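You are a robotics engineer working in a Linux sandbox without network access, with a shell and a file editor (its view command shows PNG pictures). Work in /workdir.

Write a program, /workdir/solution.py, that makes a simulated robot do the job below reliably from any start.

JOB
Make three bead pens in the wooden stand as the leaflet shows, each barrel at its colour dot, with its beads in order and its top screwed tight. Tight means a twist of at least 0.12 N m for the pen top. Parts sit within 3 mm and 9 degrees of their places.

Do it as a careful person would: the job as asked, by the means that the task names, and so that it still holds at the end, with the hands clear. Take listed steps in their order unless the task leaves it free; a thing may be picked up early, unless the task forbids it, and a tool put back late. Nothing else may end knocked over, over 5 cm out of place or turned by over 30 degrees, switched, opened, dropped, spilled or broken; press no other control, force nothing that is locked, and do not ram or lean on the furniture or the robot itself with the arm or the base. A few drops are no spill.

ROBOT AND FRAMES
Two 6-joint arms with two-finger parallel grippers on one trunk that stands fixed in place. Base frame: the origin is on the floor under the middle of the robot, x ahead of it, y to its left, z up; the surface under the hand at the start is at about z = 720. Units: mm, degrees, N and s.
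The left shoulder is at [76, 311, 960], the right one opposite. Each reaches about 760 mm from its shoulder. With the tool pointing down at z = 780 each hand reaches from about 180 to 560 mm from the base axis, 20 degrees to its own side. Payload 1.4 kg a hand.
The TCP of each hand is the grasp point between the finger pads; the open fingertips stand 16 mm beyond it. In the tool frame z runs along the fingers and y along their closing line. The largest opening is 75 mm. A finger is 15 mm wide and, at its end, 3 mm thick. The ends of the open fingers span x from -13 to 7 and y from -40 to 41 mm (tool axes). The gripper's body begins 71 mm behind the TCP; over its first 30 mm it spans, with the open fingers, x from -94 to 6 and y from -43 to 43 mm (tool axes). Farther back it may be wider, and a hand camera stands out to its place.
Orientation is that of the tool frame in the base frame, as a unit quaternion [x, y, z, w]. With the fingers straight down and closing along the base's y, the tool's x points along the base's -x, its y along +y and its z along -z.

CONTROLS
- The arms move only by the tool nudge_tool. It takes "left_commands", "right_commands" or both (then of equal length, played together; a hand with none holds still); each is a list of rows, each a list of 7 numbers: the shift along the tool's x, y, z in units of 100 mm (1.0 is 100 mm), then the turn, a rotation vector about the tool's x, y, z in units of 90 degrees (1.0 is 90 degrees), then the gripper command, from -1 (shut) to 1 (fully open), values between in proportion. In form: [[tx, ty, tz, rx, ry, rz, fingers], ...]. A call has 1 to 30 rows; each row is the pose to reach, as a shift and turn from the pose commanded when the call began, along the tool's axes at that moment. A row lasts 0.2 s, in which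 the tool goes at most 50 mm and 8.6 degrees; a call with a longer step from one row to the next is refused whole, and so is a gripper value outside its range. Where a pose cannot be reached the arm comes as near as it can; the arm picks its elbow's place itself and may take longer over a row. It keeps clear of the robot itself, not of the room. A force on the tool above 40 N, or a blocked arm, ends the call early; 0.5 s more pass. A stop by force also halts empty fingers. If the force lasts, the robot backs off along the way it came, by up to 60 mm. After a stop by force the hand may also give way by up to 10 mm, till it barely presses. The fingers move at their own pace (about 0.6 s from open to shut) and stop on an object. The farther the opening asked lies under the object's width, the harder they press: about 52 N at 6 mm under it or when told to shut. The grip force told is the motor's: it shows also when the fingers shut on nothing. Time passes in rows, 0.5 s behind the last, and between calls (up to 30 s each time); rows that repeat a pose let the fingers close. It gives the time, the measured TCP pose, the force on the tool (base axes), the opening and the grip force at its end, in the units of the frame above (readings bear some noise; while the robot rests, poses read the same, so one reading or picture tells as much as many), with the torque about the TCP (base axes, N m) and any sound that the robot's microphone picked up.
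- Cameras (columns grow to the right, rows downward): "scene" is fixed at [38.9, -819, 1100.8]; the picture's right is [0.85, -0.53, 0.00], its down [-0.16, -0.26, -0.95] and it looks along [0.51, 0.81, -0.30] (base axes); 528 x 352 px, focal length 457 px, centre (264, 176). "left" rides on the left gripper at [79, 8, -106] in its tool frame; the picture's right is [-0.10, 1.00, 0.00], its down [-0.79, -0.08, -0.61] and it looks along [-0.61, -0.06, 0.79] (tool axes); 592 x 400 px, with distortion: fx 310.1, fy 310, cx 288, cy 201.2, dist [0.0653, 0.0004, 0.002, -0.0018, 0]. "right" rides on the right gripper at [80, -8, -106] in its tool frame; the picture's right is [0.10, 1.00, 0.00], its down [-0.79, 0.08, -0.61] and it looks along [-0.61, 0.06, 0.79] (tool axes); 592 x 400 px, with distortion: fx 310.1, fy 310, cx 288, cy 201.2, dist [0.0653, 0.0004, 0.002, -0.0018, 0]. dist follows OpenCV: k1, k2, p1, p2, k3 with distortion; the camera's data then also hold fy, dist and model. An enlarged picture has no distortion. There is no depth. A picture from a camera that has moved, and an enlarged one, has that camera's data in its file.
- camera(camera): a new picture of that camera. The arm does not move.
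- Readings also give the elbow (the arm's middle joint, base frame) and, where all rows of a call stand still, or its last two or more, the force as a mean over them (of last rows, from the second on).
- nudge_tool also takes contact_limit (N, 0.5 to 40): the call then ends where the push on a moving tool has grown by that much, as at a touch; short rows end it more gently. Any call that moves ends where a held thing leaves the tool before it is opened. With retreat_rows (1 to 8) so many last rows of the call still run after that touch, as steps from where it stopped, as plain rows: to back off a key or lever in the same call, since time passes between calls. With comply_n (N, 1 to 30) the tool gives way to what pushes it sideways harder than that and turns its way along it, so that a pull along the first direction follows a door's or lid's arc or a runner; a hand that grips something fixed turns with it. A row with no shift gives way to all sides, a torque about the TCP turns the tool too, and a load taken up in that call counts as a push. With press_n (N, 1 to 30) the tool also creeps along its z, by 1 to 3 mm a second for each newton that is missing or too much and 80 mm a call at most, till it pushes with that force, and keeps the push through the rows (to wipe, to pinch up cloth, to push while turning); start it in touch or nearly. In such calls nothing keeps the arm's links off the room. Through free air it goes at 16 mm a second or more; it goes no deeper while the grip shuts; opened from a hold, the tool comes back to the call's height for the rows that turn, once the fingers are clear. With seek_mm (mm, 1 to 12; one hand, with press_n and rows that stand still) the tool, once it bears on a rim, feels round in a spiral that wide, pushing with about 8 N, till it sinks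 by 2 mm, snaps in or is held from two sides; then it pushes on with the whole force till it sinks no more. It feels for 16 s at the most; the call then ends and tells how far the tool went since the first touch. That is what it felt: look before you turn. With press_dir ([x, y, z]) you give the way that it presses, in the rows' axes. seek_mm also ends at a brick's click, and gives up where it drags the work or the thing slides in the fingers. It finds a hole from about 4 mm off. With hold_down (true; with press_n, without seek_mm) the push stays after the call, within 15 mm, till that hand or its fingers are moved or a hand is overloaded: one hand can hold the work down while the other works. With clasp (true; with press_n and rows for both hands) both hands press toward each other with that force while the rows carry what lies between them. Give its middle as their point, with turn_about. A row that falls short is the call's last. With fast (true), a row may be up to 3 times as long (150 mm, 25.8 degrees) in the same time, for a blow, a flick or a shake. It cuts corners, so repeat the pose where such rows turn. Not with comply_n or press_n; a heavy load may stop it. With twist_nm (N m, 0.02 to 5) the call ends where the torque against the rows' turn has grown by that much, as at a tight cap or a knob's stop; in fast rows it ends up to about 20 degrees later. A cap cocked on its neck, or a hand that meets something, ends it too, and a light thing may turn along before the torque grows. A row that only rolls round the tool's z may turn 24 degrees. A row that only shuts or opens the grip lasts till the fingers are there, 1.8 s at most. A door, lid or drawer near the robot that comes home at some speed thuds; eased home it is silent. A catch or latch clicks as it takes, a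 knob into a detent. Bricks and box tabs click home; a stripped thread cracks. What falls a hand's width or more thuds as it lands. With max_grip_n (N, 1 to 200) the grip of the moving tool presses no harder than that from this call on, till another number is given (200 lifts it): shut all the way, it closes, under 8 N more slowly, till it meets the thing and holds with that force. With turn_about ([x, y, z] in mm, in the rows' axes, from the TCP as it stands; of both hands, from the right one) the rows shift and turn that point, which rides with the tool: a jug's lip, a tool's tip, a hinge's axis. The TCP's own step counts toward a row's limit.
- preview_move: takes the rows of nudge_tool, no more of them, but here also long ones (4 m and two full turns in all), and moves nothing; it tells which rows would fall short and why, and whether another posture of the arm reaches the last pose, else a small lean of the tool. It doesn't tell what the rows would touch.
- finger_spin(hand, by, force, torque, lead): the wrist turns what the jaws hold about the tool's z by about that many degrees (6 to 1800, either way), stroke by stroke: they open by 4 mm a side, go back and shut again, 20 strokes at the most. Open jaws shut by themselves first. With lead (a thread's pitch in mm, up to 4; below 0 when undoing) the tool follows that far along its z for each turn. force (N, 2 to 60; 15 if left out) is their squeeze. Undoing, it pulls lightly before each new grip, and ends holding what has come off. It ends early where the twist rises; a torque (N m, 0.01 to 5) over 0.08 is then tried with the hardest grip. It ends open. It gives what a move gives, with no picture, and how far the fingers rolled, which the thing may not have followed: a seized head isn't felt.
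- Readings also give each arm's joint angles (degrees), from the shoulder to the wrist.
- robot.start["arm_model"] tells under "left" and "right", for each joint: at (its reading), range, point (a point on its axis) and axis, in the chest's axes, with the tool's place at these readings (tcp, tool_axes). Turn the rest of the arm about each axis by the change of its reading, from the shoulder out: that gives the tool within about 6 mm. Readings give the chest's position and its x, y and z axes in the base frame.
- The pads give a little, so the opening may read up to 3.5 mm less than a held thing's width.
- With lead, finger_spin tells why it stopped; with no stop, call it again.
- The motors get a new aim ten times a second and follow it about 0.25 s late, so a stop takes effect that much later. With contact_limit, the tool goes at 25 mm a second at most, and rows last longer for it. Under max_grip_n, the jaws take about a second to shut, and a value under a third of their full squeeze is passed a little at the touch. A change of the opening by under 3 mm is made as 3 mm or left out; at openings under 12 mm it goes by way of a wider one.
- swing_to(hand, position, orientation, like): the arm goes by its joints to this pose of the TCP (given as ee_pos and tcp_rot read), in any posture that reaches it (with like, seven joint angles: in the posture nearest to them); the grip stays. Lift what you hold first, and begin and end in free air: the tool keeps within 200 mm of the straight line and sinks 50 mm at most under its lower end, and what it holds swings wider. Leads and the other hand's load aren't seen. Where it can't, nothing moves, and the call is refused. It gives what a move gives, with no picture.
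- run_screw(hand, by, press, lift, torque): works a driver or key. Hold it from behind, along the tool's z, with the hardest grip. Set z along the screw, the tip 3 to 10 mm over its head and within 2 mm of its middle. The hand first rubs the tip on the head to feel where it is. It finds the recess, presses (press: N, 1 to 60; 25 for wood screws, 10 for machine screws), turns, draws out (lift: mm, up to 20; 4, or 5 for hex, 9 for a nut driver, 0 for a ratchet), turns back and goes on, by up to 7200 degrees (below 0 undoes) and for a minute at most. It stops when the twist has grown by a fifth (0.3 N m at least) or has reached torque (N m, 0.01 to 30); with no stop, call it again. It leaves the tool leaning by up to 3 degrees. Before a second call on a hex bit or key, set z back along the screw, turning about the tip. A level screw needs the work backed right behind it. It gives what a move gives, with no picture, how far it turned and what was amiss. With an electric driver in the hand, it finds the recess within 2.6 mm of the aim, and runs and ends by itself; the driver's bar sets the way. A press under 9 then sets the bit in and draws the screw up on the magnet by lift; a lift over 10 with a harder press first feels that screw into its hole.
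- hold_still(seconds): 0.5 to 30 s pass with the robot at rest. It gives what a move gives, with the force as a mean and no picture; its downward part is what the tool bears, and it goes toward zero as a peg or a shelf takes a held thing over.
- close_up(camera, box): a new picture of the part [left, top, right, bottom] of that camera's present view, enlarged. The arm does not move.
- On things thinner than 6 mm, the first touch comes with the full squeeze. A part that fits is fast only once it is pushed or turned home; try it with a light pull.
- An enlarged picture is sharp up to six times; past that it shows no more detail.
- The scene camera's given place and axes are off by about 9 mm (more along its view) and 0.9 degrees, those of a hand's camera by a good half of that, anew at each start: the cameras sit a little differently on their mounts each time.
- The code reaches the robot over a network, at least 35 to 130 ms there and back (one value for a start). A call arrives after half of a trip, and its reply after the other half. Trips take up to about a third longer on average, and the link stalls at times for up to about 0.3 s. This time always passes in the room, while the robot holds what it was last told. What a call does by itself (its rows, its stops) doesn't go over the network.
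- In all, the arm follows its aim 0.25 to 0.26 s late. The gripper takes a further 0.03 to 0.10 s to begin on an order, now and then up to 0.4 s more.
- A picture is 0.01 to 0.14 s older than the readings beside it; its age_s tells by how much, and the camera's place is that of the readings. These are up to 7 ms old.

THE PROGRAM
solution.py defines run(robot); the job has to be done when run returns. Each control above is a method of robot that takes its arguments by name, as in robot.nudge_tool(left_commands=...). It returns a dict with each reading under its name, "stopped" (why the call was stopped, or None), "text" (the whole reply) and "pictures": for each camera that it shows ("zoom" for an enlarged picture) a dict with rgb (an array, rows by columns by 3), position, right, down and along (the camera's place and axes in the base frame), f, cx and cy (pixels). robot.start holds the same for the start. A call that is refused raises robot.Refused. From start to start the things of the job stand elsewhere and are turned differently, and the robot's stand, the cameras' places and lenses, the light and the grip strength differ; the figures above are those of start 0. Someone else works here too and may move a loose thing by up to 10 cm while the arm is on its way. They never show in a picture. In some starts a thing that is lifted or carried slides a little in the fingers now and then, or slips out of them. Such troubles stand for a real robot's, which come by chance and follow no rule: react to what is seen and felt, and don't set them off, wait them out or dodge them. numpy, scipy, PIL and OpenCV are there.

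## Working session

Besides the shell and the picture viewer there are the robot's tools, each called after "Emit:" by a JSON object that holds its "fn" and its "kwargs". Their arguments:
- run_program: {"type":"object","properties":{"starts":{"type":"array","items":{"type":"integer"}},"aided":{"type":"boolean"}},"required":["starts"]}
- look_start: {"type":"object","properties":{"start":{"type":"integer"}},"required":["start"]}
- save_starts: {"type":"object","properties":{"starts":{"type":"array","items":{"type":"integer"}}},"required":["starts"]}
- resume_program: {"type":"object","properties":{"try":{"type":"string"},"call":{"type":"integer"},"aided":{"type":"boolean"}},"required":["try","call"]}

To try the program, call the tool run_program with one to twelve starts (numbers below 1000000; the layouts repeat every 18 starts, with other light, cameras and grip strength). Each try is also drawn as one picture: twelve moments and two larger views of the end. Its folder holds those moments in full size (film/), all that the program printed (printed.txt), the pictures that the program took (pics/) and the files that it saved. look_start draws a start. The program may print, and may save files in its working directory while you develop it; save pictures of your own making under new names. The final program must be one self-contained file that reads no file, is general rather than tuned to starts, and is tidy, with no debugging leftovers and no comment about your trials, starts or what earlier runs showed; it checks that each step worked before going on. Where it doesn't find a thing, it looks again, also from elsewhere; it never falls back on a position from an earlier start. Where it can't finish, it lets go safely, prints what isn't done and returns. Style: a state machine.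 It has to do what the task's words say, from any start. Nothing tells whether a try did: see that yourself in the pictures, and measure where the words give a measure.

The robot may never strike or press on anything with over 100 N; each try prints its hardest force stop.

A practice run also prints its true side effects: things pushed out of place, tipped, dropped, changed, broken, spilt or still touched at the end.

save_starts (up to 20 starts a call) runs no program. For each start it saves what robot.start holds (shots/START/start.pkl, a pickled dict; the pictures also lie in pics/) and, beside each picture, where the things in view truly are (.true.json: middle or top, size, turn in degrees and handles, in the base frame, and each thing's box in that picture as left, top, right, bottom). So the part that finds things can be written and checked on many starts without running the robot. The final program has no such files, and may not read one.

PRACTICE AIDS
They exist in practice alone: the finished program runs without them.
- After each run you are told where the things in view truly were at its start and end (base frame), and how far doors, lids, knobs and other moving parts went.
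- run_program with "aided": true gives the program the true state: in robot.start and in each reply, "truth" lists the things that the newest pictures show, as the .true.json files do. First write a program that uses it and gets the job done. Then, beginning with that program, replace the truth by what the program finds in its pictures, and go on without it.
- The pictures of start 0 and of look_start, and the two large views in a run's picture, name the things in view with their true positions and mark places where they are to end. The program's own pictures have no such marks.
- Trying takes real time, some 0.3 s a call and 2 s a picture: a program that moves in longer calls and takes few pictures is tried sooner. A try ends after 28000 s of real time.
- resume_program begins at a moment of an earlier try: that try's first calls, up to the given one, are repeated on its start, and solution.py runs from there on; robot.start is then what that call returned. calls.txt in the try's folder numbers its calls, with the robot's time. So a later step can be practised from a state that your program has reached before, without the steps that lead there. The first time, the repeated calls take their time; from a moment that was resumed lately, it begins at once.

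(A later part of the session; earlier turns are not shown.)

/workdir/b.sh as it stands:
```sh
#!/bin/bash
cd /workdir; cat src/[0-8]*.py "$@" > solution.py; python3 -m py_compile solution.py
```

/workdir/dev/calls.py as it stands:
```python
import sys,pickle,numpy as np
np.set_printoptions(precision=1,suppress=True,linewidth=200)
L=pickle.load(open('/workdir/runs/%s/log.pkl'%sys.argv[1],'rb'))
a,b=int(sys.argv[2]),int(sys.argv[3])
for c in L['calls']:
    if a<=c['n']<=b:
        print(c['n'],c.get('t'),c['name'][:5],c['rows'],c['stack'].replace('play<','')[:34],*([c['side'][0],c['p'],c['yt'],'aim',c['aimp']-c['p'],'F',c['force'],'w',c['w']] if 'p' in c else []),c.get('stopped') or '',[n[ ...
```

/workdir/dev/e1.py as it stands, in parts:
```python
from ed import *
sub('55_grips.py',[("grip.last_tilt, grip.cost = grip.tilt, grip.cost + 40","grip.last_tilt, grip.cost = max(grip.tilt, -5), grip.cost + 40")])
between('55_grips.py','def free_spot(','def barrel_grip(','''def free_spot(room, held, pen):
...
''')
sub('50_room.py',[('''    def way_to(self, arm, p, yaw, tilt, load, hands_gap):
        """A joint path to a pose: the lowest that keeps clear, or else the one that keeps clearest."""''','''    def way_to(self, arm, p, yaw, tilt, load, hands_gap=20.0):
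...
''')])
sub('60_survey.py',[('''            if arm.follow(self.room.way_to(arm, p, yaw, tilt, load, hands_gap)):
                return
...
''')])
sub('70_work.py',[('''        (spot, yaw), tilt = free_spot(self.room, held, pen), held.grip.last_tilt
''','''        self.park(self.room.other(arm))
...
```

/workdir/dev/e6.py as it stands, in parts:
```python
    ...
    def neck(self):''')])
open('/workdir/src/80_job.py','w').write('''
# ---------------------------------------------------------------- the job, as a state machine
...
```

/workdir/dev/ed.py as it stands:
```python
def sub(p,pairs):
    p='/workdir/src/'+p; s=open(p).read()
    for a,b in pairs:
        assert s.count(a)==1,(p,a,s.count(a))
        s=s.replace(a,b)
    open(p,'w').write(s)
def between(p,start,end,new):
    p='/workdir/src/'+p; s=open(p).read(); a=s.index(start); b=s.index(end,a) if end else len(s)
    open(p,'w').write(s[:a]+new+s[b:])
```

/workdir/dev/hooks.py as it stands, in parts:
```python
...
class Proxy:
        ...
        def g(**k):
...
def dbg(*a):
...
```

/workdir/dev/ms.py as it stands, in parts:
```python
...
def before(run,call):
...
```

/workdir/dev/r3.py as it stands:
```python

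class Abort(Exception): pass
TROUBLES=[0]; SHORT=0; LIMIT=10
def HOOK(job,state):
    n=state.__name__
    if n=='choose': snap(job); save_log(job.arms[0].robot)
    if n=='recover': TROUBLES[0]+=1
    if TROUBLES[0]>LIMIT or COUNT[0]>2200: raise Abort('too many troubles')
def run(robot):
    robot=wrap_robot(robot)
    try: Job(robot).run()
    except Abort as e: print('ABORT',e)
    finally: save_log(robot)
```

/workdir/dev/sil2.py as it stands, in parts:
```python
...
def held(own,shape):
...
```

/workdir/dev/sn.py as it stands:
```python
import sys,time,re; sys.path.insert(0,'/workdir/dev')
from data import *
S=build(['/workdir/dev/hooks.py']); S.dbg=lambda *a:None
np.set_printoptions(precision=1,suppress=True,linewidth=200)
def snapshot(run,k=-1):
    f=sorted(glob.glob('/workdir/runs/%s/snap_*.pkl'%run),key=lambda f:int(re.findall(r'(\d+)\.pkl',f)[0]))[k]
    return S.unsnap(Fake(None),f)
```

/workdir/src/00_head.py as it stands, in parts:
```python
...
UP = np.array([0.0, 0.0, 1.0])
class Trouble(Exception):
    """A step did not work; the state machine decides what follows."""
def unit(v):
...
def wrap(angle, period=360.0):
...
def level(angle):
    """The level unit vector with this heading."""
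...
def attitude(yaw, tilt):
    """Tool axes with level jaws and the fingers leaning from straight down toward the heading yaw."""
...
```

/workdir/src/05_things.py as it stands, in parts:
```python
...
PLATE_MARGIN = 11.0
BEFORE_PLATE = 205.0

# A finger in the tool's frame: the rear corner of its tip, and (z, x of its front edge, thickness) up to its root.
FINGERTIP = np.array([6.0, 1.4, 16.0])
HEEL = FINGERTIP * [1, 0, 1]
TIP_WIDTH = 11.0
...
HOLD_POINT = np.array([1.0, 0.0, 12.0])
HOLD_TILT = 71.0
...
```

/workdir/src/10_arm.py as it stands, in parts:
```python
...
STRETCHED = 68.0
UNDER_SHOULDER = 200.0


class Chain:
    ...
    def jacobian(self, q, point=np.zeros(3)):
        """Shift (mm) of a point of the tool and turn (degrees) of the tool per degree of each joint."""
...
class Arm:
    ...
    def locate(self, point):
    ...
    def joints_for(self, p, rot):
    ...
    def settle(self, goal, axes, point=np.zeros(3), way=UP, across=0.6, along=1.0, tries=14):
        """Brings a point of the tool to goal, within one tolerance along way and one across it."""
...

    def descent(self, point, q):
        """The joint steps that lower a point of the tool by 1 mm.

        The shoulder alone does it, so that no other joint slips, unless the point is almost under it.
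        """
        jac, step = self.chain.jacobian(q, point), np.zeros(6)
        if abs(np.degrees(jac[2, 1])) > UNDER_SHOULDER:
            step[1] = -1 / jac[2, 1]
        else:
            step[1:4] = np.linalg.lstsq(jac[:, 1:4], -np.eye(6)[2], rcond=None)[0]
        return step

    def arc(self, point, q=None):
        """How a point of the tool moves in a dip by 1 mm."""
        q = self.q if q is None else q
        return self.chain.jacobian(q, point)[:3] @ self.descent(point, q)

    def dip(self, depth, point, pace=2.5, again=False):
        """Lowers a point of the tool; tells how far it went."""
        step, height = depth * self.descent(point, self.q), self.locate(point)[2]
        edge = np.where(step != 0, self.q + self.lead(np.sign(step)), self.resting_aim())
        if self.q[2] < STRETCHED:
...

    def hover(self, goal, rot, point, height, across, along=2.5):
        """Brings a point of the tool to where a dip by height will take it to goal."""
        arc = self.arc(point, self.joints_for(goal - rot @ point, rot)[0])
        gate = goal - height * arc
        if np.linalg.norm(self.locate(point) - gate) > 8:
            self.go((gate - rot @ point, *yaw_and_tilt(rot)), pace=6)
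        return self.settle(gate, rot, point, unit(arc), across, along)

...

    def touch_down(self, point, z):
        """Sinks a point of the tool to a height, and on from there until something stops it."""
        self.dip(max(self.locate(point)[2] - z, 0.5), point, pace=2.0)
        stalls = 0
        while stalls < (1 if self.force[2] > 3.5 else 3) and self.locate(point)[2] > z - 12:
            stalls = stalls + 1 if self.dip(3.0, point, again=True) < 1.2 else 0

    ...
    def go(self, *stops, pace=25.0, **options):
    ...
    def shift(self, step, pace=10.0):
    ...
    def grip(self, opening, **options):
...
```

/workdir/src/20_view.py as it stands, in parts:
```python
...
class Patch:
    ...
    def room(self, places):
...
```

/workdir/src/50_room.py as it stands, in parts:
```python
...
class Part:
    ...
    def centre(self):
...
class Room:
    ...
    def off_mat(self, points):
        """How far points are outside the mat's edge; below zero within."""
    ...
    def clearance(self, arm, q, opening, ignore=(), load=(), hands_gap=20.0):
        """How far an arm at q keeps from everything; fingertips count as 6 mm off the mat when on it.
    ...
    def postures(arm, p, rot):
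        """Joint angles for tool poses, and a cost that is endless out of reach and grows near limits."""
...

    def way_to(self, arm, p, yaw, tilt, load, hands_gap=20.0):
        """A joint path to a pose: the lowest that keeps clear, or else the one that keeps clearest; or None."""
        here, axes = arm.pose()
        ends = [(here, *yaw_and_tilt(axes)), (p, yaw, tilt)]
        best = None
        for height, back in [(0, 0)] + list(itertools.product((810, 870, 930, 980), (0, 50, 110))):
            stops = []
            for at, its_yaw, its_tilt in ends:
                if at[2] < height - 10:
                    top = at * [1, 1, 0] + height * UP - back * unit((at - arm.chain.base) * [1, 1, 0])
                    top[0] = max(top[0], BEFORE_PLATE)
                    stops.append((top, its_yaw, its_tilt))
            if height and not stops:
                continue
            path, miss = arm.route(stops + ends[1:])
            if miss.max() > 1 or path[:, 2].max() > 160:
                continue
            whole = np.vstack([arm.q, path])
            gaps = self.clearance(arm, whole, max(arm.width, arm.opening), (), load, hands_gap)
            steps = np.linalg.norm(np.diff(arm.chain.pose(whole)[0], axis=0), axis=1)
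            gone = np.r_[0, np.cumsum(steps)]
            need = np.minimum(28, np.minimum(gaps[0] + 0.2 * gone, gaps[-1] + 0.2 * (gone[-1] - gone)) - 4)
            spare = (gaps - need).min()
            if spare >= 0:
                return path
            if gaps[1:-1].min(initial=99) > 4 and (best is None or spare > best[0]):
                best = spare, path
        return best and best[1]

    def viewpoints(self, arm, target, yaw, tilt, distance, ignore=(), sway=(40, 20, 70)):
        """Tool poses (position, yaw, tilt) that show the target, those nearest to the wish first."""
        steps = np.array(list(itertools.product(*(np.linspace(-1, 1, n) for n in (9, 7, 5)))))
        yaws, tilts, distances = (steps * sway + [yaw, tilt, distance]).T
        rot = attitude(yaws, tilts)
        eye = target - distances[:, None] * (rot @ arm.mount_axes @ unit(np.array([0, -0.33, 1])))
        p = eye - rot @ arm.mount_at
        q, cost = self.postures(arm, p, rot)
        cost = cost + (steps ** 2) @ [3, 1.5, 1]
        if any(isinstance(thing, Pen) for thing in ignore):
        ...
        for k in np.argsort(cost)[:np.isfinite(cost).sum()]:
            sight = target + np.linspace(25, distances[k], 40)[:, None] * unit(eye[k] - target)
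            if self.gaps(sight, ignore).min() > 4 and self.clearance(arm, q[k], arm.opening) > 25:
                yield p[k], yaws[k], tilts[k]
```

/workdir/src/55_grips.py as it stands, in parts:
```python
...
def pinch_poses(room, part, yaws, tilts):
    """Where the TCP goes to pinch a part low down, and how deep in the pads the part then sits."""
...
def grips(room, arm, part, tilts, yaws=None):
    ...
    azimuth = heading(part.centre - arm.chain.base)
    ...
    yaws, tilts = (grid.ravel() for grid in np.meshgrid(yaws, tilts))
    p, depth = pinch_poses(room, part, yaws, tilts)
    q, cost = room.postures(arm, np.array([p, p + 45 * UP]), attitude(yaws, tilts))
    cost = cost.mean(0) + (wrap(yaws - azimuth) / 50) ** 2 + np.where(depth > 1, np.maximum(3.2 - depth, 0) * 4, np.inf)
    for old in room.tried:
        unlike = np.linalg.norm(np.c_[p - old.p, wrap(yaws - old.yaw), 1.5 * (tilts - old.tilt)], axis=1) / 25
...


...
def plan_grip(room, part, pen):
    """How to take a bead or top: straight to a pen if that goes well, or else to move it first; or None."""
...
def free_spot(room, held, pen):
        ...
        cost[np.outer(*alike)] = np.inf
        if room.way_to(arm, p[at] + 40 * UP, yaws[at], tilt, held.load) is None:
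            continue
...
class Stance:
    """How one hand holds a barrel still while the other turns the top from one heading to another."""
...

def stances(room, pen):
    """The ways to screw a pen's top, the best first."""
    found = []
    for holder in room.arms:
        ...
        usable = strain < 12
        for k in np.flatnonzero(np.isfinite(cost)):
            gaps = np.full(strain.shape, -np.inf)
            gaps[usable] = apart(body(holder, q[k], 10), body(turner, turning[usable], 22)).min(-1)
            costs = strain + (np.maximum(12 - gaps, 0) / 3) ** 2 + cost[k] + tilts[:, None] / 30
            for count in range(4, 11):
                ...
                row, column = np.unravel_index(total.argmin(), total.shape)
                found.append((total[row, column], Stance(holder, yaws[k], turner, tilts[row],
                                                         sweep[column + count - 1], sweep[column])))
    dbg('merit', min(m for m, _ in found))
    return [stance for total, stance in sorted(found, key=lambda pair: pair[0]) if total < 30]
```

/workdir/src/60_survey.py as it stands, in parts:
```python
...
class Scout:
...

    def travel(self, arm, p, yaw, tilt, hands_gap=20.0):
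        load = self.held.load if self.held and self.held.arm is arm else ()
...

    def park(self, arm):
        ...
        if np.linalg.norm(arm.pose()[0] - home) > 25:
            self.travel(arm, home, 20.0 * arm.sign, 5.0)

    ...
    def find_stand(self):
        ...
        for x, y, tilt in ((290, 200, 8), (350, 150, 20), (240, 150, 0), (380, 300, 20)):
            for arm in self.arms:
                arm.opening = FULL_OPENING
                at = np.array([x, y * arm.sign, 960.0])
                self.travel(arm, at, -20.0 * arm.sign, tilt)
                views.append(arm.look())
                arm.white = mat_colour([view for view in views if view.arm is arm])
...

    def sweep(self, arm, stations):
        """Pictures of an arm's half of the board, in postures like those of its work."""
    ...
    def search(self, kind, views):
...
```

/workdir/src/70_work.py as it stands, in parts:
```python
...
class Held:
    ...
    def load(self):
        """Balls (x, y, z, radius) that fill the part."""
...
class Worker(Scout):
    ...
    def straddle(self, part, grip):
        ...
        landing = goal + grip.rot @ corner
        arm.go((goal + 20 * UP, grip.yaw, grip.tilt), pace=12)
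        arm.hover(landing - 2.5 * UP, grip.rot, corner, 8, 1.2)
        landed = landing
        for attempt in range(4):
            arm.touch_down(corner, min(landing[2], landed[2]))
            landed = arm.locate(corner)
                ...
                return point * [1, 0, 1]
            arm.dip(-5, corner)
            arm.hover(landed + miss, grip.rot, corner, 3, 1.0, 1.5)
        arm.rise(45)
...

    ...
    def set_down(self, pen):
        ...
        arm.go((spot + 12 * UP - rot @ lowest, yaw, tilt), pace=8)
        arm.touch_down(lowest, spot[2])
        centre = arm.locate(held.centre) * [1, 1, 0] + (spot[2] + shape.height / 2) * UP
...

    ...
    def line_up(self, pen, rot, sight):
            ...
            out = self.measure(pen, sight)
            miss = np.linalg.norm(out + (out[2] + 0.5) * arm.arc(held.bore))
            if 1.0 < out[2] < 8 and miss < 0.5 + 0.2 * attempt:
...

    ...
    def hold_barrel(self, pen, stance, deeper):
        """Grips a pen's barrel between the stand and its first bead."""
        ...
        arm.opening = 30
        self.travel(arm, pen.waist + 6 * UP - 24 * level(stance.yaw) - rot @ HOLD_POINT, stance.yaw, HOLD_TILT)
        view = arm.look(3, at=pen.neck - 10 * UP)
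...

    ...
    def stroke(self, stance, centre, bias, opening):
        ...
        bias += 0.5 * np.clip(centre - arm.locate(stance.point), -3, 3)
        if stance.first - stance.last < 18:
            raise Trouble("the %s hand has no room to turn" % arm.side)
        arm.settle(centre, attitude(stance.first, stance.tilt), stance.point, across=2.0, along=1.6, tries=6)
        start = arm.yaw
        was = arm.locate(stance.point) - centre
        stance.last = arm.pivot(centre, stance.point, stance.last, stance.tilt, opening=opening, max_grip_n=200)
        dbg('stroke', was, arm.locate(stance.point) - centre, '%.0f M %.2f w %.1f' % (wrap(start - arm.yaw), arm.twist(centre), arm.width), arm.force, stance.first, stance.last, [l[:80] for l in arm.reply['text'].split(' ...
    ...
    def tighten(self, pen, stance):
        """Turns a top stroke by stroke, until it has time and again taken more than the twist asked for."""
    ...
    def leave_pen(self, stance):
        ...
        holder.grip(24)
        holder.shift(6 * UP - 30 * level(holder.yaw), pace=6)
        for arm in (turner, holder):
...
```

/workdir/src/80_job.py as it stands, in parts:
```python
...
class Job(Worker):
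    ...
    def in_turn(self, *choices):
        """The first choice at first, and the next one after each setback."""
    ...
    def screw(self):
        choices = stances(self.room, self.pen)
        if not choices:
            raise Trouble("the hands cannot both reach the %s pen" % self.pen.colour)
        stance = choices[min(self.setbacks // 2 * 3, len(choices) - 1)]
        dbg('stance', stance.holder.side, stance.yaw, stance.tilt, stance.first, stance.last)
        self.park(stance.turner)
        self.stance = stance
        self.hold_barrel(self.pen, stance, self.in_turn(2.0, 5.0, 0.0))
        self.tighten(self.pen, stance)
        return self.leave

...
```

```bash
cd /workdir; cp -r src /tmp/src_040; cd dev; cat > e41.py <<'EOF'
from ed import *
sub('10_arm.py',[
('UNDER_SHOULDER = 200.0\n',''),
('''    def descent(self, point, q):
        """The joint steps that lower a point of the tool by 1 mm.

        The shoulder alone does it, so that no other joint slips, unless the point is almost under it.
        """
        jac, step = self.chain.jacobian(q, point), np.zeros(6)
        if abs(np.degrees(jac[2, 1])) > UNDER_SHOULDER:
            step[1] = -1 / jac[2, 1]
        else:
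            step[1:4] = np.linalg.lstsq(jac[:, 1:4], -np.eye(6)[2], rcond=None)[0]
        return step

    def arc(self, point, q=None):
        """How a point of the tool moves in a dip by 1 mm."""
        q = self.q if q is None else q
        return self.chain.jacobian(q, point)[:3] @ self.descent(point, q)

    def dip(self, depth, point, pace=2.5, again=False):
        """Lowers a point of the tool; tells how far it went."""
        step, height = depth * self.descent(point, self.q), self.locate(point)[2]
''','''    def descent(self, point, q, plumb):
        """The joint steps that lower a point of the tool by 1 mm.

        The shoulder alone does it, so that no other joint slips, unless the way is to be plumb.
        """
        jac, step = self.chain.jacobian(q, point), np.zeros(6)
        if plumb and q[2] > STRETCHED:
            step[1:4] = np.linalg.lstsq(jac[:, 1:4], -np.eye(6)[2], rcond=None)[0]
        else:
            step[1] = -1 / jac[2, 1]
        return step

    def arc(self, point, q, plumb=False):
        """How a point of the tool moves in a dip by 1 mm."""
        return self.chain.jacobian(q, point)[:3] @ self.descent(point, q, plumb)

    def dip(self, depth, point, pace=2.5, again=False, plumb=False):
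        """Lowers a point of the tool; tells how far it went."""
        step, height = depth * self.descent(point, self.q, plumb), self.locate(point)[2]
'''),
('''    def hover(self, goal, rot, point, height, across, along=2.5):''','''    def hover(self, goal, rot, point, height, across, along=2.5, plumb=False):'''),
('''        arc = self.arc(point, self.joints_for(goal - rot @ point, rot)[0])''','''        arc = self.arc(point, self.joints_for(goal - rot @ point, rot)[0], plumb)'''),
('''    def touch_down(self, point, z):''','''    def touch_down(self, point, z, plumb):'''),
('''        self.dip(max(self.locate(point)[2] - z, 0.5), point, pace=2.0)''','''        self.dip(max(self.locate(point)[2] - z, 0.5), point, pace=2.0, plumb=plumb)'''),
('''if self.dip(3.0, point, again=True) < 1.2 else 0''','''if self.dip(3.0, point, again=True, plumb=plumb) < 1.2 else 0'''),
])
sub('05_things.py',[
('''BEFORE_PLATE = 205.0
''','''BEFORE_PLATE = 205.0

# Within this distance from an arm's base its shoulder alone cannot lower the hand.
UNDER_SHOULDER = 220.0
''')])
sub('50_room.py',[
('''    def way_to(self, arm, p, yaw, tilt, load, hands_gap=20.0):''','''    def way_to(self, arm, p, yaw, tilt, load=(), hands_gap=20.0, least=4.0):'''),
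('''gaps[1:-1].min(initial=99) > 4 and''','''gaps[1:-1].min(initial=99) > least and'''),
('''    def viewpoints(self''','''    def hidden(self, eye, target, ignore):
        """Whether something stands in the line of sight, for one eye or many."""
        sight = target + np.linspace(0.1, 1, 30)[:, None] * (eye - target)[..., None, :]
        return self.gaps(sight, ignore).min(-1) < 3

    def viewpoints(self'''),
('''            sight = target + np.linspace(25, distances[k], 40)[:, None] * unit(eye[k] - target)
            if self.gaps(sight, ignore).min() > 4 and self.clearance(arm, q[k], arm.opening) > 25:''',
'''            if not self.hidden(eye[k], target, ignore) and self.clearance(arm, q[k], arm.opening) > 25:'''),
('''.min(-1) < 3

    def viewpoints''','''.min(-1) < 4

    def viewpoints'''),
])
sub('55_grips.py',[
('''    p, depth = pinch_poses(room, part, yaws, tilts)
    q, cost = room.postures(arm, np.array([p, p + 45 * UP]), attitude(yaws, tilts))
    cost = cost.mean(0) + (wrap(yaws - azimuth) / 50) ** 2 + np.where(depth > 1, np.maximum(3.2 - depth, 0) * 4, np.inf)
''','''    (p, depth), rot = pinch_poses(room, part, yaws, tilts), attitude(yaws, tilts)
    q, cost = room.postures(arm, np.array([p, p + 45 * UP]), rot)
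    cost = cost.mean(0) + (wrap(yaws - azimuth) / 50) ** 2 + np.where(depth > 1, np.maximum(3.2 - depth, 0) * 4, np.inf)
    cost += 10 * room.hidden(p + rot @ arm.mount_at, part.centre, [part])
'''),
('''        if room.way_to(arm, p[at] + 40 * UP, yaws[at], tilt, held.load) is None:''','''        if room.way_to(arm, p[at] + 40 * UP, yaws[at], tilt, held.load, least=6.0) is None:'''),
('''def stances(room, pen):
    """The ways to screw a pen's top, the best first."""
''','''def standoff(pen, yaw):
    """The pose from which a hand with this heading goes round a pen's barrel."""
    return pen.waist + 6 * UP - 24 * level(yaw) - attitude(yaw, HOLD_TILT) @ HOLD_POINT, yaw, HOLD_TILT


def stances(room, pen):
    """For each way to hold a pen's barrel the best way to screw its top, the best first."""
'''),
('''        for k in np.flatnonzero(np.isfinite(cost)):
            gaps = np.full''','''        for k in np.flatnonzero(np.isfinite(cost)):
            if room.way_to(holder, *standoff(pen, yaws[k]), least=6.0) is None:
                continue
            gaps, own = np.full'''),
('''np.full(strain.shape, -np.inf)
''','''np.full(strain.shape, -np.inf), []
'''),
('''                found.append((total[row, column], Stance(holder, yaws[k], turner, tilts[row],
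                                                         sweep[column + count - 1], sweep[column])))
    dbg('merit', min(m for m, _ in found))
''','''                own.append((total[row, column], tilts[row], sweep[column + count - 1], sweep[column]))
            total, *stroke = min(own)
            found.append((total, Stance(holder, yaws[k], turner, *stroke)))
    dbg('merit', np.array(sorted(m for m, _ in found)))
'''),
])
sub('60_survey.py',[
('''    def travel(self, arm, p, yaw, tilt, hands_gap=20.0):''','''    def travel(self, arm, p, yaw, tilt, **margins):'''),
('''load, hands_gap)''','''load, **margins)'''),
('''self.travel(arm, home, 20.0 * arm.sign, 5.0)''','''self.travel(arm, home, 20.0 * arm.sign, 5.0, least=0.0)'''),
])
sub('70_work.py',[
('''        arm.go((goal + 20 * UP, grip.yaw, grip.tilt), pace=12)
        arm.hover(landing - 2.5 * UP, grip.rot, corner, 8, 1.2)
''','''        plumb = self.room.off_mat(part.centre) > -8 or np.hypot(*(landing - arm.chain.base)[:2]) < UNDER_SHOULDER
        arm.go((goal + 20 * UP, grip.yaw, grip.tilt), pace=12)
        arm.hover(landing - 2.5 * UP, grip.rot, corner, 8, 1.2, plumb=plumb)
'''),
('''min(landing[2], landed[2]))''','''min(landing[2], landed[2]), plumb)'''),
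('''            arm.dip(-5, corner)
            arm.hover(landed + miss, grip.rot, corner, 3, 1.0, 1.5)''','''            arm.dip(-5, corner, plumb=plumb)
            arm.hover(landed + miss, grip.rot, corner, 3, 1.0, 1.5, plumb)'''),
('''arm.touch_down(lowest, spot[2])''','''arm.touch_down(lowest, spot[2], plumb=True)'''),
('''arm.arc(held.bore))''','''arm.arc(held.bore, arm.q))'''),
('''self.travel(arm, pen.waist + 6 * UP - 24 * level(stance.yaw) - rot @ HOLD_POINT, stance.yaw, HOLD_TILT)''','''self.travel(arm, *standoff(pen, stance.yaw))'''),
('''holder.shift(6 * UP - 30 * level(holder.yaw), pace=6)''','''holder.shift(6 * UP - 24 * level(holder.yaw), pace=6)'''),
])
sub('80_job.py',[
('''        choices = stances(self.room, self.pen)
''','''        for arm in self.arms:
            arm.opening = 30
            self.park(arm)
        choices = stances(self.room, self.pen)
'''),
('''        stance = choices[min(self.setbacks // 2 * 3, len(choices) - 1)]
        dbg('stance', stance.holder.side, stance.yaw, stance.tilt, stance.first, stance.last)
        self.park(stance.turner)
        self.stance = stance
        self.hold_barrel(self.pen, stance, self.in_turn(2.0, 5.0, 0.0))
        self.tighten(self.pen, stance)
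''','''        self.stance = stance = self.in_turn(*choices[:4])
        dbg('stance', stance.holder.side, stance.yaw, stance.tilt, stance.first, stance.last)
        self.hold_barrel(self.pen, stance, self.in_turn(2.0, 5.0, 0.0))
        self.tighten(self.pen, stance)
'''),
])
EOF
python3 e41.py; cd ..; ./b.sh dev/hooks.py dev/r3.py; cat dev/lint.py | head -30; cat dev/ms.py | head -60; grep -n "" runs/040_start106/dbg.txt | sed -n '/STATE screw purple/,$p' | cut -c1-260 | head -90
```

```text
import ast,builtins,sys,symtable
src=open(sys.argv[1] if len(sys.argv)>1 else '/workdir/solution.py').read(); t=ast.parse(src)
top=symtable.symtable(src,'s','exec'); g={s.get_name() for s in top.get_symbols() if s.is_assigned() or s.is_imported() or s.is_namespace()}
def walk(tb):
    for s in tb.get_symbols():
        if s.is_global() and s.get_name() not in g and not hasattr(builtins,s.get_name()): print('undefined',tb.get_name(),s.get_name())
    for c in tb.get_children(): walk(c)
walk(top)
used={n.id for n in ast.walk(t) if isinstance(n,ast.Name) and isinstance(n.ctx,ast.Load)}|{n.attr for n in ast.walk(t) if isinstance(n,ast.Attribute) and isinstance(n.ctx,ast.Load)}
print('unused',[n for n in g if n not in used],[n.name for n in ast.walk(t) if isinstance(n,ast.FunctionDef) and n.name not in used and not n.name.startswith('__')])
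print('attrs never read',sorted({n.attr for n in ast.walk(t) if isinstance(n,ast.Attribute) and isinstance(n.ctx,ast.Store)}-used))
for f in ast.walk(t):
    if isinstance(f,ast.FunctionDef):
        st={n.id for n in ast.walk(f) if isinstance(n,ast.Name) and isinstance(n.ctx,ast.Store)}|{a.arg for a in f.args.args}
        ld={n.id for n in ast.walk(f) if isinstance(n,ast.Name) and isinstance(n.ctx,ast.Load)}
        u=[x for x in st-ld if x not in('_','self','s')]
        if u: print('local unused',f.name,u)
from sn import *
import cv2
def lazy(run):
    L=pickle.load(open('/workdir/runs/%s/log.pkl'%run,'rb'))
    files=sorted(glob.glob('/workdir/runs/%s/pics/*_zoom.png'%run),key=lambda f:int(os.path.basename(f).split('_')[0]))[-len(L['views']):]
    for pic in L['start']['pictures'].values():
        if pic['rgb'] is None: pic['rgb']=np.zeros((400,592,3),np.uint8)
    V={v['call']:(f,v) for f,v in zip(files,L['views'])}
    def view(call):
        f,v=V[call]; arm=S.Arm(Fake(L['start']),v['side']); arm.errors=v['errors']; arm.white=v['white']; arm.q=v['q']; arm.width=v['width']
        w=S.View(arm,v['q'],dict(v['pic'],rgb=np.array(Image.open(f).convert('RGB')))); w.tag=v['tag']; w.call=call; return w
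    return L,V,view
def before(run,call):
    f=max((f for f in glob.glob('/workdir/runs/%s/snap_*.pkl'%run) if int(re.findall(r'(\d+)\.pkl',f)[0])<=call),key=lambda f:int(re.findall(r'(\d+)\.pkl',f)[0]))
    return S.unsnap(Fake(None),f)
def draw(patch,*sets,scale=1):
    im=np.uint8(np.clip(patch.image*200,0,255)).copy()
    im=cv2.resize(im,None,fx=scale,fy=scale,interpolation=cv2.INTER_LINEAR)
    for pts,col in sets:
        for p in np.atleast_2d(pts):
            c=(patch.middle+p*[1,-1]*patch.detail+.5)*scale; cv2.circle(im,(int(c[0]),int(c[1])),1,col,-1)
    return im
def sheet(ims,cols,name='/tmp/m.png'):
    h=max(i.shape[0] for i in ims); w=max(i.shape[1] for i in ims); W=np.zeros((h*((len(ims)+cols-1)//cols),w*min(cols,len(ims)),3),np.uint8)
    for k,i in enumerate(ims): W[k//cols*h:k//cols*h+i.shape[0],k%cols*w:k%cols*w+i.shape[1]]=i
    Image.fromarray(W).save(name)
def label(im,t): cv2.putText(im,t,(2,12),0,0.42,(255,0,0),1); return im
if __name__=='__main__':
    run='035_start36'; L,V,view=lazy(run); ims=[]
    for n in (456,466,472):
        own,side=view(n),view(n+1); j=before(run,n); pen=j.room.pens[2]; arm=own.arm
        p,rot=arm.pose(); centre=p+rot@(S.pinch_points(7,20.)+[-1,0,0])
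        patch=S.Patch(side,centre,(30,30),6.0)
        shift,score,outline=S.finger_near(patch,p,rot,arm.width,10); off=patch.room(shift)-centre
        tip=pen.tip+[2.6,2.1,-2]; seen=S.rod_near(side,tip,20,8)
        print(n,shift,score,off,seen.score,side.at,centre, S.yaw_and_tilt(rot))
        ims.append(draw(patch,(outline,(255,0,0)),(patch.flat(tip),(0,0,255)),(patch.flat(side.at+side.ray(seen.pixel)*200),(0,255,0)),(S.rim(patch.flat(centre+off+S.ROUND.hull()))[0],(255,255,0))))
        patch=S.Patch(own,centre,(30,30),6.0)
        ims.append(draw(patch,(patch.flat(p+S.finger_points(arm.width)@rot.T),(255,0,0)),(patch.flat(tip-off),(0,0,255)),(S.rim(patch.flat(centre+S.ROUND.hull()))[0],(255,255,0))))
    sheet(ims,4)
763:1638 STATE screw purple None 2311.30
764:1638 merit 4.70
765:1638 stance left -0.00 5.00 50.00 -40.00
766:1648 holder waist [ 2.9 -2.  -3.4] True [-0.2 -0.  -0.5] 8.80 58.30 [-2.4  2.2  0. ]
767:1653   top 0.58 [-5.   3.1]
768:1657   top 0.76 [5.9 4.7]
769:1661   top 0.76 [0.4 6.2]
770:1661   centre [ 7.6  1.2 -0.8] [np.float64(-0.2), np.float64(1.1), np.float64(-0.4), np.float64(-0.8), np.float64(-0.7), np.float64(-0.2)]
771:1675 stroke [ 0.5  0.1 -1.3] [-0.5  2.9 -2.7] 90 M 0.02 w 21.1 [5.6 2.6 0.2] 50.00 -40.00 ['stops so far: 1, the hardest at 40 N']
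772:1677   st [('b', [522.0, -170.0, 802.0], [732.0, 872.0], -66.0), ('t', [521.0, -170.0, 874.0], [868.0, 881.0], -103.0)]
773:1683 stroke [-0.5 -0.3  0.1] [ 0.6  3.2 -0.4] 90 M 0.02 w 21.1 [7.1 2.4 0.8] 50.00 -40.00 ['stops so far: 1, the hardest at 40 N']
774:1685   st [('b', [522.0, -170.0, 802.0], [732.0, 872.0], -66.0), ('t', [522.0, -170.0, 874.0], [868.0, 881.0], -103.0)]
775:1695 stroke [-1.  -0.2  0.7] [-2.4  2.7 -2.9] 89 M 0.02 w 21.1 [7.1 1.7 0.8] 50.00 -40.00 ['stops so far: 1, the hardest at 40 N']
776:1697   st []
777:1709 stroke [ 0.1 -0.1 -0.6] [ 0.7  1.9 -0.1] 90 M 0.04 w 10.9 [5.7 2.3 1.8] 50.00 -40.00 ['stops so far: 1, the hardest at 40 N']
778:1711   st [('b', [522.0, -170.0, 802.0], [732.0, 872.0], -66.0), ('t', [522.0, -170.0, 874.0], [867.0, 881.0], 167.0)]
779:1715 stroke [-1.   1.7 -1.3] [ 0.5  1.5 -1.1] 89 M 0.09 w 10.9 [ 5.   1.8 -0.6] 50.00 -40.00 ['stops so far: 1, the hardest at 40 N']
780:1717   st [('b', [522.0, -170.0, 802.0], [732.0, 872.0], -66.0), ('t', [521.0, -170.0, 874.0], [867.0, 881.0], 78.0)]
781:1721 stroke [0.6 0.6 0.5] [1.1 1.7 0.2] 90 M 0.06 w 10.9 [6.5 1.9 1.2] 50.00 -40.00 ['stops so far: 1, the hardest at 40 N']
782:1723   st [('b', [522.0, -170.0, 802.0], [732.0, 872.0], -65.0), ('t', [522.0, -170.0, 874.0], [867.0, 881.0], -12.0)]
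783:1727 stroke [0.1 0.7 1.4] [0.3 1.8 0.7] 89 M 0.05 w 10.9 [2.7 0.9 0.4] 50.00 -40.00 ['stops so far: 1, the hardest at 40 N']
784:1729   st [('b', [522.0, -170.0, 802.0], [732.0, 872.0], -65.0), ('t', [522.0, -170.0, 874.0], [867.0, 881.0], -102.0)]
785:1733 stroke [ 1.7 -0.7  1.3] [0.9 1.9 0.6] 90 M 0.05 w 10.9 [6.1 1.  1.9] 50.00 -40.00 ['stops so far: 1, the hardest at 40 N']
786:1735   st [('b', [523.0, -170.0, 802.0], [732.0, 872.0], -66.0), ('t', [522.0, -170.0, 874.0], [867.0, 881.0], 168.0)]
787:1743 stroke [ 0.4  0.  -1.1] [ 1.2  1.8 -1.2] 90 M 0.06 w 10.9 [6.2 2.  1.8] 50.00 -40.00 ['stops so far: 1, the hardest at 40 N']
788:1745   st [('b', [523.0, -170.0, 802.0], [732.0, 872.0], -66.0), ('t', [522.0, -170.0, 874.0], [867.0, 881.0], 78.0)]
789:1749 stroke [-0.4 -0.1 -0.9] [ 0.6  2.3 -0.9] 90 M 0.06 w 10.9 [ 3.6  1.6 -0.7] 50.00 -40.00 ['stops so far: 1, the hardest at 40 N']
790:1751   st [('b', [523.0, -170.0, 802.0], [732.0, 872.0], -65.0), ('t', [522.0, -170.0, 874.0], [867.0, 881.0], -12.0)]
791:1755 stroke [-0.3 -0.3  0.2] [0.4 2.6 0. ] 90 M 0.02 w 10.9 [6.1 2.4 0.9] 50.00 -40.00 ['stops so far: 1, the hardest at 40 N']
792:1757   st [('b', [523.0, -170.0, 802.0], [732.0, 872.0], -65.0), ('t', [522.0, -170.0, 873.0], [867.0, 880.0], -102.0)]
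793:1761 stroke [0.2 0.5 0.7] [1.  1.7 0.4] 90 M 0.04 w 10.9 [6.4 2.6 1.3] 50.00 -40.00 ['stops so far: 1, the hardest at 40 N']
794:1763   st [('b', [523.0, -170.0, 802.0], [732.0, 872.0], -66.0), ('t', [522.0, -170.0, 873.0], [867.0, 880.0], 168.0)]
795:1767 stroke [ 0.2 -0.3  0.7] [0.6 2.3 0.3] 90 M 0.01 w 10.9 [7.5 1.9 1.6] 50.00 -40.00 ['stops so far: 1, the hardest at 40 N']
796:1769   st [('t', [522.0, -170.0, 873.0], [866.0, 880.0], 78.0)]
797:1773 stroke [-1.2 -0.2 -0.7] [ 1.6  2.6 -0.6] 90 M 0.01 w 10.9 [7.  2.2 1.3] 50.00 -40.00 ['stops so far: 1, the hardest at 40 N']
798:1775   st [('b', [523.0, -170.0, 802.0], [732.0, 872.0], -65.0), ('t', [523.0, -170.0, 873.0], [866.0, 880.0], -12.0)]
799:1779 stroke [ 1.6 -0.1 -0.4] [ 1.8  1.6 -0.6] 90 M 0.05 w 10.9 [6.3 2.5 0.1] 50.00 -40.00 ['stops so far: 1, the hardest at 40 N']
800:1781   st [('b', [523.0, -170.0, 802.0], [732.0, 872.0], -65.0), ('t', [523.0, -170.0, 873.0], [866.0, 880.0], -101.0)]
801:1785 stroke [-1.  -0.3 -0. ] [ 0.4  2.8 -0.2] 90 M 0.03 w 10.9 [6.  1.5 1.1] 50.00 -40.00 ['stops so far: 1, the hardest at 40 N']
802:1787   st [('b', [523.0, -170.0, 802.0], [732.0, 872.0], -65.0), ('t', [523.0, -170.0, 873.0], [866.0, 880.0], 169.0)]
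803:1791 stroke [-0.8 -0.3  0.8] [1.4 2.5 0.2] 89 M 0.03 w 10.9 [4.6 1.9 0.3] 50.00 -40.00 ['stops so far: 1, the hardest at 40 N']
804:1793   st [('b', [523.0, -170.0, 802.0], [732.0, 872.0], -65.0), ('t', [523.0, -170.0, 873.0], [866.0, 880.0], 79.0)]
805:1797 stroke [ 1.2  0.8 -0.3] [ 1.   1.1 -1. ] 90 M 0.12 w 10.9 [ 4.   1.3 -0.9] 50.00 -40.00 ['stops so far: 1, the hardest at 40 N']
806:1799   st [('b', [522.0, -171.0, 802.0], [732.0, 872.0], -65.0), ('t', [522.0, -170.0, 873.0], [866.0, 879.0], -11.0)]
807:1803 stroke [-1.9 -0.4  1.5] [0.6 2.3 1.2] 89 M 0.09 w 10.9 [5.3 1.8 0.6] 50.00 -40.00 ['stops so far: 1, the hardest at 40 N']
808:1805   st [('b', [523.0, -170.0, 802.0], [732.0, 872.0], -66.0), ('t', [523.0, -170.0, 873.0], [866.0, 879.0], -100.0)]
809:1811 stroke [ 0.4  0.9 -1. ] [ 3.8  0.4 -0.5] 89 M 0.23 w 10.9 [6.2 1.7 0.9] 50.00 -40.00 ['stops so far: 1, the hardest at 40 N']
810:1813   st [('b', [524.0, -171.0, 802.0], [732.0, 872.0], -78.0), ('t', [524.0, -171.0, 873.0], [866.0, 879.0], 173.0)]
811:1823 stroke [-0.5 -0.1  0.3] [0.9 2.  1. ] 44 M 0.24 w 11.2 [6.9 2.4 1.2] 5.00 -40.00 ['stops so far: 1, the hardest at 40 N']
812:1825   st []
813:1832 stroke [1.3 0.8 5.4] [-0.5  1.6  9.7] 27 M -0.00 w 0.0 [5.8 1.2 2.2] 5.00 -19.67 ['stops so far: 1, the hardest at 40 N']
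814:1834   st []
815:1834 TROUBLE the fingers did not stay on the top of the purple pen
816:1834 STATE recover purple None 2586.60
817:1834 STATE leave purple None 2586.60
818:1842 STATE inspect purple None 2602.70
819:1848 pen moved pink [ 7.2  0.1 -0. ]
820:1848 pen moved teal [ 6.8 -0.  -0. ]
821:1848 pen moved purple [ 6.3 -0.1 -0. ]
822:1853 check top 0.71 [-1.7 -1.6] gap 0.27
823:1853 STATE resume purple None 2626.30
824:1853 STATE choose purple None 2626.30
825:1853 STATE screw purple None 2626.30
826:1853 merit 5.79
827:1853 stance left -30.00 15.00 70.00 0.00
828:1862 holder waist [ 5.4 -1.8 -1.5] True [ 0.5 -0.5  1. ] 9.20 58.30 [-0.1  0.4  0.9]
829:1867   top 0.59 [ 0.  -1.8]
830:1871   top 0.59 [ 3.1 -3. ]
831:1875   top 0.59 [ 2.6 -1.6]
832:1875   centre [ 3.4 -0.1 -5.9] [np.float64(0.3), np.float64(0.6), np.float64(0.1), np.float64(-0.1), np.float64(-0.6), np.float64(-0.3)]
833:1883 stroke [-0.2  0.1  0.1] [-0.4 -0.6 -3.2] 70 M 0.07 w 21.0 [ 2.5  0.1 -1.1] 70.00 0.00 ['stops so far: 1, the hardest at 40 N']
834:1885   st [('t', [521.0, -171.0, 872.0], [866.0, 879.0], 126.0)]
835:1891 stroke [0.  0.7 0.7] [-0.3 -0.6 -3.6] 70 M 0.00 w 21.0 [ 1.2 -0.3 -1. ] 70.00 0.00 ['stops so far: 1, the hardest at 40 N']
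836:1893   st [('t', [521.0, -171.0, 872.0], [866.0, 879.0], 126.0)]
837:1899 stroke [-1.5  0.4  0.5] [-2.1 -1.4 -4.4] 70 M 0.06 w 21.0 [ 1.   0.5 -2.2] 70.00 0.00 ['stops so far: 1, the hardest at 40 N']
838:1901   st []
839:1905 stroke [-0.3  0.3 -0.1] [-0.4 -0.1  0.9] 45 M 0.20 w 11.1 [5.  1.5 0.2] 45.00 0.00 ['stops so far: 1, the hardest at 40 N']
840:1907   st [('t', [521.0, -171.0, 872.0], [865.0, 879.0], 81.0)]
841:1907 STATE leave purple None 2695.10
842:1919 check top 0.69 [-0.1 -1.6] gap 0.31
843:1919 STATE choose purple None 2720.40
844:1919 STATE finish purple None 2720.40
```

```bash
cd /workdir/dev; grep -n -i "stop" ../runs/040_start106/calls.txt | head; python3 - <<'EOF'
import pickle
L=pickle.load(open('/workdir/runs/040_start106/log.pkl','rb'))
for c in L['calls']:
    if c.get('stopped'): print(c['n'],c['stack'],c['stopped'])
EOF
python3 calls.py 040_start106 1808 1836 | cut -c1-260
```

```text
945 play<trim<settle<hover<straddle stopped in row 3 (right hand): the force on the tool passed its limit at 40 N (the readings are from after the stop); the commanded pose is now the measured one
1831 play<follow<pivot<stroke<tighten stopped in row 8 (right hand): the held thing left the tool; the commanded pose is now the measured one
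1808 None previ 3 allowed<trim<settle<stroke  ['every row is in reach']
1809 2559.8 nudge 3 trim<settle<stroke<tighten r [ 505.8 -174.8  881.2] [49.9  5.5] aim [1.8 2.4 7.2] F [-0.3  0.3 -0.3] w 20.8  ['stops so far: 1, the hardest at 40 N']
1810 None previ 18 allowed<follow<pivot<stroke  ['every row is in reach']
1811 2564.2 nudge 18 follow<pivot<stroke<tighten r [ 509.1 -175.   881.7] [-38.7   5.5] aim [ 3.3 -3.3 12.5] F [6.2 1.7 0.9] w 10.9  ['stops so far: 1, the hardest at 40 N']
1812 2565.2 hold_ 0 rest<look<STATE<stroke<tighten r [ 509.  -175.   881.7] [-39.1   5.5] aim [ 3.4 -3.3 12.5] F [6.2 1.3 1. ] w 10.9  ['stops so far: 1, the hardest at 40 N']
1813 None close 0 look<STATE<stroke<tighten<screw  
1814 None previ 12 allowed<follow<pivot<stroke  ['every row is in reach']
1815 2568.5 nudge 12 follow<pivot<stroke<tighten r [ 509.9 -174.2  890.3] [4.6 6.2] aim [-3.   5.3 -7. ] F [-6.7 -3.6 -2. ] w 21.0  ['stops so far: 1, the hardest at 40 N']
1816 None previ 6 allowed<trim<settle<stroke  ['every row is in reach']
1817 2570.3 nudge 6 trim<settle<stroke<tighten r [ 502.9 -176.1  882.2] [4.6 4.2] aim [ 0.9  3.4 -3.8] F [-4.3 -1.8 -1.3] w 21.0  ['stops so far: 1, the hardest at 40 N']
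1818 None previ 6 allowed<trim<settle<stroke  ['every row is in reach']
1819 2572.1 nudge 6 trim<settle<stroke<tighten r [ 508.8 -174.5  882.9] [4.6 5.5] aim [-0.4  2.7  0.1] F [ 3.9 -0.1  0.6] w 21.0  ['stops so far: 1, the hardest at 40 N']
1820 None previ 6 allowed<trim<settle<stroke  ['every row is in reach']
1821 2573.9 nudge 6 trim<settle<stroke<tighten r [ 505.  -175.6  882.5] [4.7 4.6] aim [0.2 2.2 1.9] F [-1.3 -0.8 -1.2] w 21.0  ['stops so far: 1, the hardest at 40 N']
1822 None previ 12 allowed<follow<pivot<stroke  ['every row is in reach']
1823 2577.1 nudge 12 follow<pivot<stroke<tighten r [ 506.3 -173.5  883.2] [-39.    4.8] aim [ 4.  -4.5 10.8] F [6.9 2.4 1.2] w 11.2  ['stops so far: 1, the hardest at 40 N']
1824 2578.2 hold_ 0 rest<look<STATE<stroke<tighten r [ 506.6 -173.4  883.2] [-39.6   4.9] aim [ 3.8 -4.7 10.9] F [6.8 1.8 0.6] w 11.2  ['stops so far: 1, the hardest at 40 N']
1825 None close 0 look<STATE<stroke<tighten<screw  
1826 None previ 12 allowed<follow<pivot<stroke  ['every row is in reach']
1827 2581.4 nudge 12 follow<pivot<stroke<tighten r [ 506.5 -174.8  887.6] [4.5 5.8] aim [-3.4  4.6 -8.3] F [-4.  -1.1 -0.8] w 21.1  ['stops so far: 1, the hardest at 40 N']
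1828 None previ 3 allowed<trim<settle<stroke  ['right hand would fall short: row 1 (row 1: the arm would meet the other arm; short by 7.0 mm and 1.0 degrees; ']
1829 2582.5 nudge 2 trim<settle<stroke<tighten r [ 506.5 -174.8  887.5] [4.6 5.8] aim [-3.3  4.6 -8.3] F [-4.2 -2.  -0.8] w 21.1  ['stops so far: 1, the hardest at 40 N']
1830 None previ 12 allowed<follow<pivot<stroke  ['every row is in reach']
1831 2584.7 nudge 12 follow<pivot<stroke<tighten r [ 505.2 -174.3  892.5] [-21.9   5.7] aim [ 3.8 -4.2 -0. ] F [2.1 1.9 0.8] w 0.0 stopped in row 8 (right hand): the held thing left the tool; the commanded pose is now the measured one ['stops so far: 1, the ha
1832 2585.5 swing 0 resync<follow<pivot<stroke r [ 504.8 -173.9  891.9] [-22.7   5.6] aim [ 1.6 -1.2  4. ] F [5.8 1.2 2.2] w 0.0  ['stops so far: 1, the hardest at 40 N']
1833 2586.6 hold_ 0 rest<look<STATE<stroke<tighten r [ 504.2 -174.   891.5] [-22.7   5.5] aim [ 2.2 -1.   4.4] F [-0.8  0.1 -0.6] w 0.0  ['stops so far: 1, the hardest at 40 N']
1834 None close 0 look<STATE<stroke<tighten<screw  
1835 None previ 3 allowed<grip<leave_pen<leave  ['every row is in reach']
1836 2587.8 nudge 3 grip<leave_pen<leave<run r [ 504.5 -174.2  891.6] [-22.8   5.6] aim [ 1.9 -0.2  4.3] F [-0.5  0.1 -0.1] w 21.0  ['stops so far: 1, the hardest at 40 N']
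```

```bash
cd /workdir; python3 - <<'EOF'
import re,glob,numpy as np
W=[]
for f in glob.glob('runs/040_*/dbg.txt'):
    for l in open(f):
        m=re.search(r'stroke \[([^\]]*)\]',l)
        if m: W.append((np.array(m[1].split(),float),f[5:17],l[:4]))
A=np.array([w[0] for w in W]); print(len(A),np.percentile(np.hypot(A[:,0],A[:,1]),[50,90,99,100]),np.percentile(A[:,2],[0,1,50,99,100]))
for w in W:
    if np.linalg.norm(w[0])>3: print(w)
EOF
cd dev; python3 lint.py; cat > t3.py <<'EOF'
from ms import *
import time
for run,n,k in (('040_start93',974,0),('040_start93',974,1),('040_start93',974,2),('040_start101',1396,0),('040_start101',1396,1),('040_start101',1396,2),('040_start106',1640,2),('040_start92',1640,0),('040_start92',1640,1),('040_start92',1640,2)):
    j=before(run,n); pen=j.room.pens[k]
    for a in j.arms: a.q=a.joints_for(np.array([255,410*a.sign,960.]),S.attitude(20*a.sign,5))[0]; a.width=a.opening=30
    t=time.time(); ch=S.stances(j.room,pen)
    print(run,pen.socket.at.round(),'%.1fs'%(time.time()-t),[(s.holder.side[0],int(s.yaw),int(s.tilt),int(s.first),int(s.last)) for s in ch[:4]])
EOF
rm -f dbg.txt; python3 t3.py; cat dbg.txt
```

```text
885 [0.86023253 1.63522599 1.99368814 4.47213595] [-5.4 -1.6  0.   1.6  5.4]
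(array([0.3, 1.6, 2.6]), '040_start92/', '1342')
(array([-2.5, -1.5, -2.9]), '040_start92/', '1506')
(array([-1.8, -1.6, -1.8]), '040_start102', '1451')
(array([1. , 0.9, 3.8]), '040_start102', '1817')
(array([1.7, 0.8, 3.7]), '040_start102', '1863')
(array([ 1.5, -3.4, -5.4]), '040_start102', '1872')
(array([-0.8, -4.4,  0.5]), '040_start102', '2041')
(array([ 1.4, -0.3,  2.9]), '040_start107', '1220')
(array([-0.9, -0.5, -3.2]), '040_start106', '1548')
(array([1.3, 0.8, 5.4]), '040_start106', '1832')
unused ['SHORT', 'DBG', 'FULL', 'ARMS', 'tell', 'io', 'time', 'show'] ['show', 'tell', 'persistent_id', 'persistent_load']
attrs never read []
local unused save_log ['robot']
local unused STATE ['v']
local unused HOOK ['job', 'state']
040_start93 [359.  19. 765.] 7.8s [('l', 20, 5, 120, 30), ('l', -10, 5, 40, -50), ('r', 30, 0, 60, -30), ('l', 30, 10, 130, 60)]
040_start93 [358. -51. 765.] 7.5s [('l', 20, 0, 60, -30), ('l', -20, 0, 20, -60), ('r', -20, 10, -30, -120), ('l', -30, 0, 10, -70)]
040_start93 [ 358. -121.  765.] 7.1s [('l', -20, 0, 30, -60), ('l', -30, 0, 10, -70), ('r', 90, 45, -30, -120), ('r', 80, 35, -50, -120)]
040_start101 [361. 126. 765.] 7.5s [('l', -90, 35, 100, 10), ('l', -80, 30, 100, 10), ('r', 20, 0, 50, -10), ('r', 30, 0, 50, 0)]
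040_start101 [362.  56. 764.] 7.8s [('l', 30, 15, 130, 60), ('r', 0, 0, 20, -20), ('r', -10, 0, 10, -30), ('r', 10, 0, 30, -10)]
040_start101 [362. -14. 765.] 8.5s [('l', -20, 5, 30, -60), ('l', -30, 5, 30, -60), ('r', 100, 35, -30, -120), ('r', 90, 40, -40, -130)]
040_start106 [ 498. -177.  765.] 3.7s [('l', 0, 5, 50, -40), ('l', -10, 20, 110, 30), ('l', -20, 20, 100, 20), ('l', -30, 15, 70, 0)]
040_start92 [405.  30. 765.] 9.5s [('l', 20, 15, 80, -10), ('l', -80, 35, 120, 30), ('l', -70, 35, 120, 30), ('l', -90, 40, 110, 20)]
040_start92 [407. -40. 765.] 9.6s [('l', 10, 10, 60, -30), ('l', 0, 10, 60, -30), ('l', -10, 5, 30, -60), ('l', 20, 10, 70, -20)]
040_start92 [ 409. -110.  765.] 7.3s [('l', 0, 0, 20, -70), ('l', -10, 0, 20, -70), ('l', -20, 0, 20, -70), ('l', -30, 0, 20, -70)]cat: dbg.txt: No such file or directory
```

```bash
cd /workdir/dev; cat > e42.py <<'EOF'
from ed import *
sub('70_work.py',[
('''        if stance.first - stance.last < 18:
            raise Trouble("the %s hand has no room to turn" % arm.side)
        arm.settle(centre, attitude(stance.first, stance.tilt), stance.point, across=2.0, along=1.6, tries=6)
''','''        arm.settle(centre, attitude(stance.first, stance.tilt), stance.point, across=2.0, along=1.6, tries=6)
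        if stance.first - stance.last < 18 or np.linalg.norm(centre - arm.locate(stance.point)) > 5:
            raise Trouble("the %s hand has no room to turn" % arm.side)
'''),
])
EOF
python3 e42.py; cd ..; sed -i 's/LIMIT=10/LIMIT=16/; s/>2200/>2800/' dev/r3.py; ./b.sh dev/hooks.py dev/r3.py
cd dev; cat > t4.py <<'EOF'
from ms import *
import time
j=before('040_start106',900)
for part in j.room.parts:
    t=time.time(); g=S.plan_grip(j.room,part,j.room.pens[0])
    print(part.kind,part.centre.round(),g and (g.arm.side,round(g.yaw),g.tilt,round(g.cost,1),g.direct),'%.1f'%(time.time()-t))
a=j.arms[0]; print(a.arc(S.HEEL,a.q),a.arc(S.HEEL,a.q,True))
EOF
python3 t4.py
```

```text
top [332. -74. 727.] ('right', 20, np.int64(50), np.float64(32.9), False) 1.6
[-0.1 -0.  -1. ] [ 0.  0. -1.]
```

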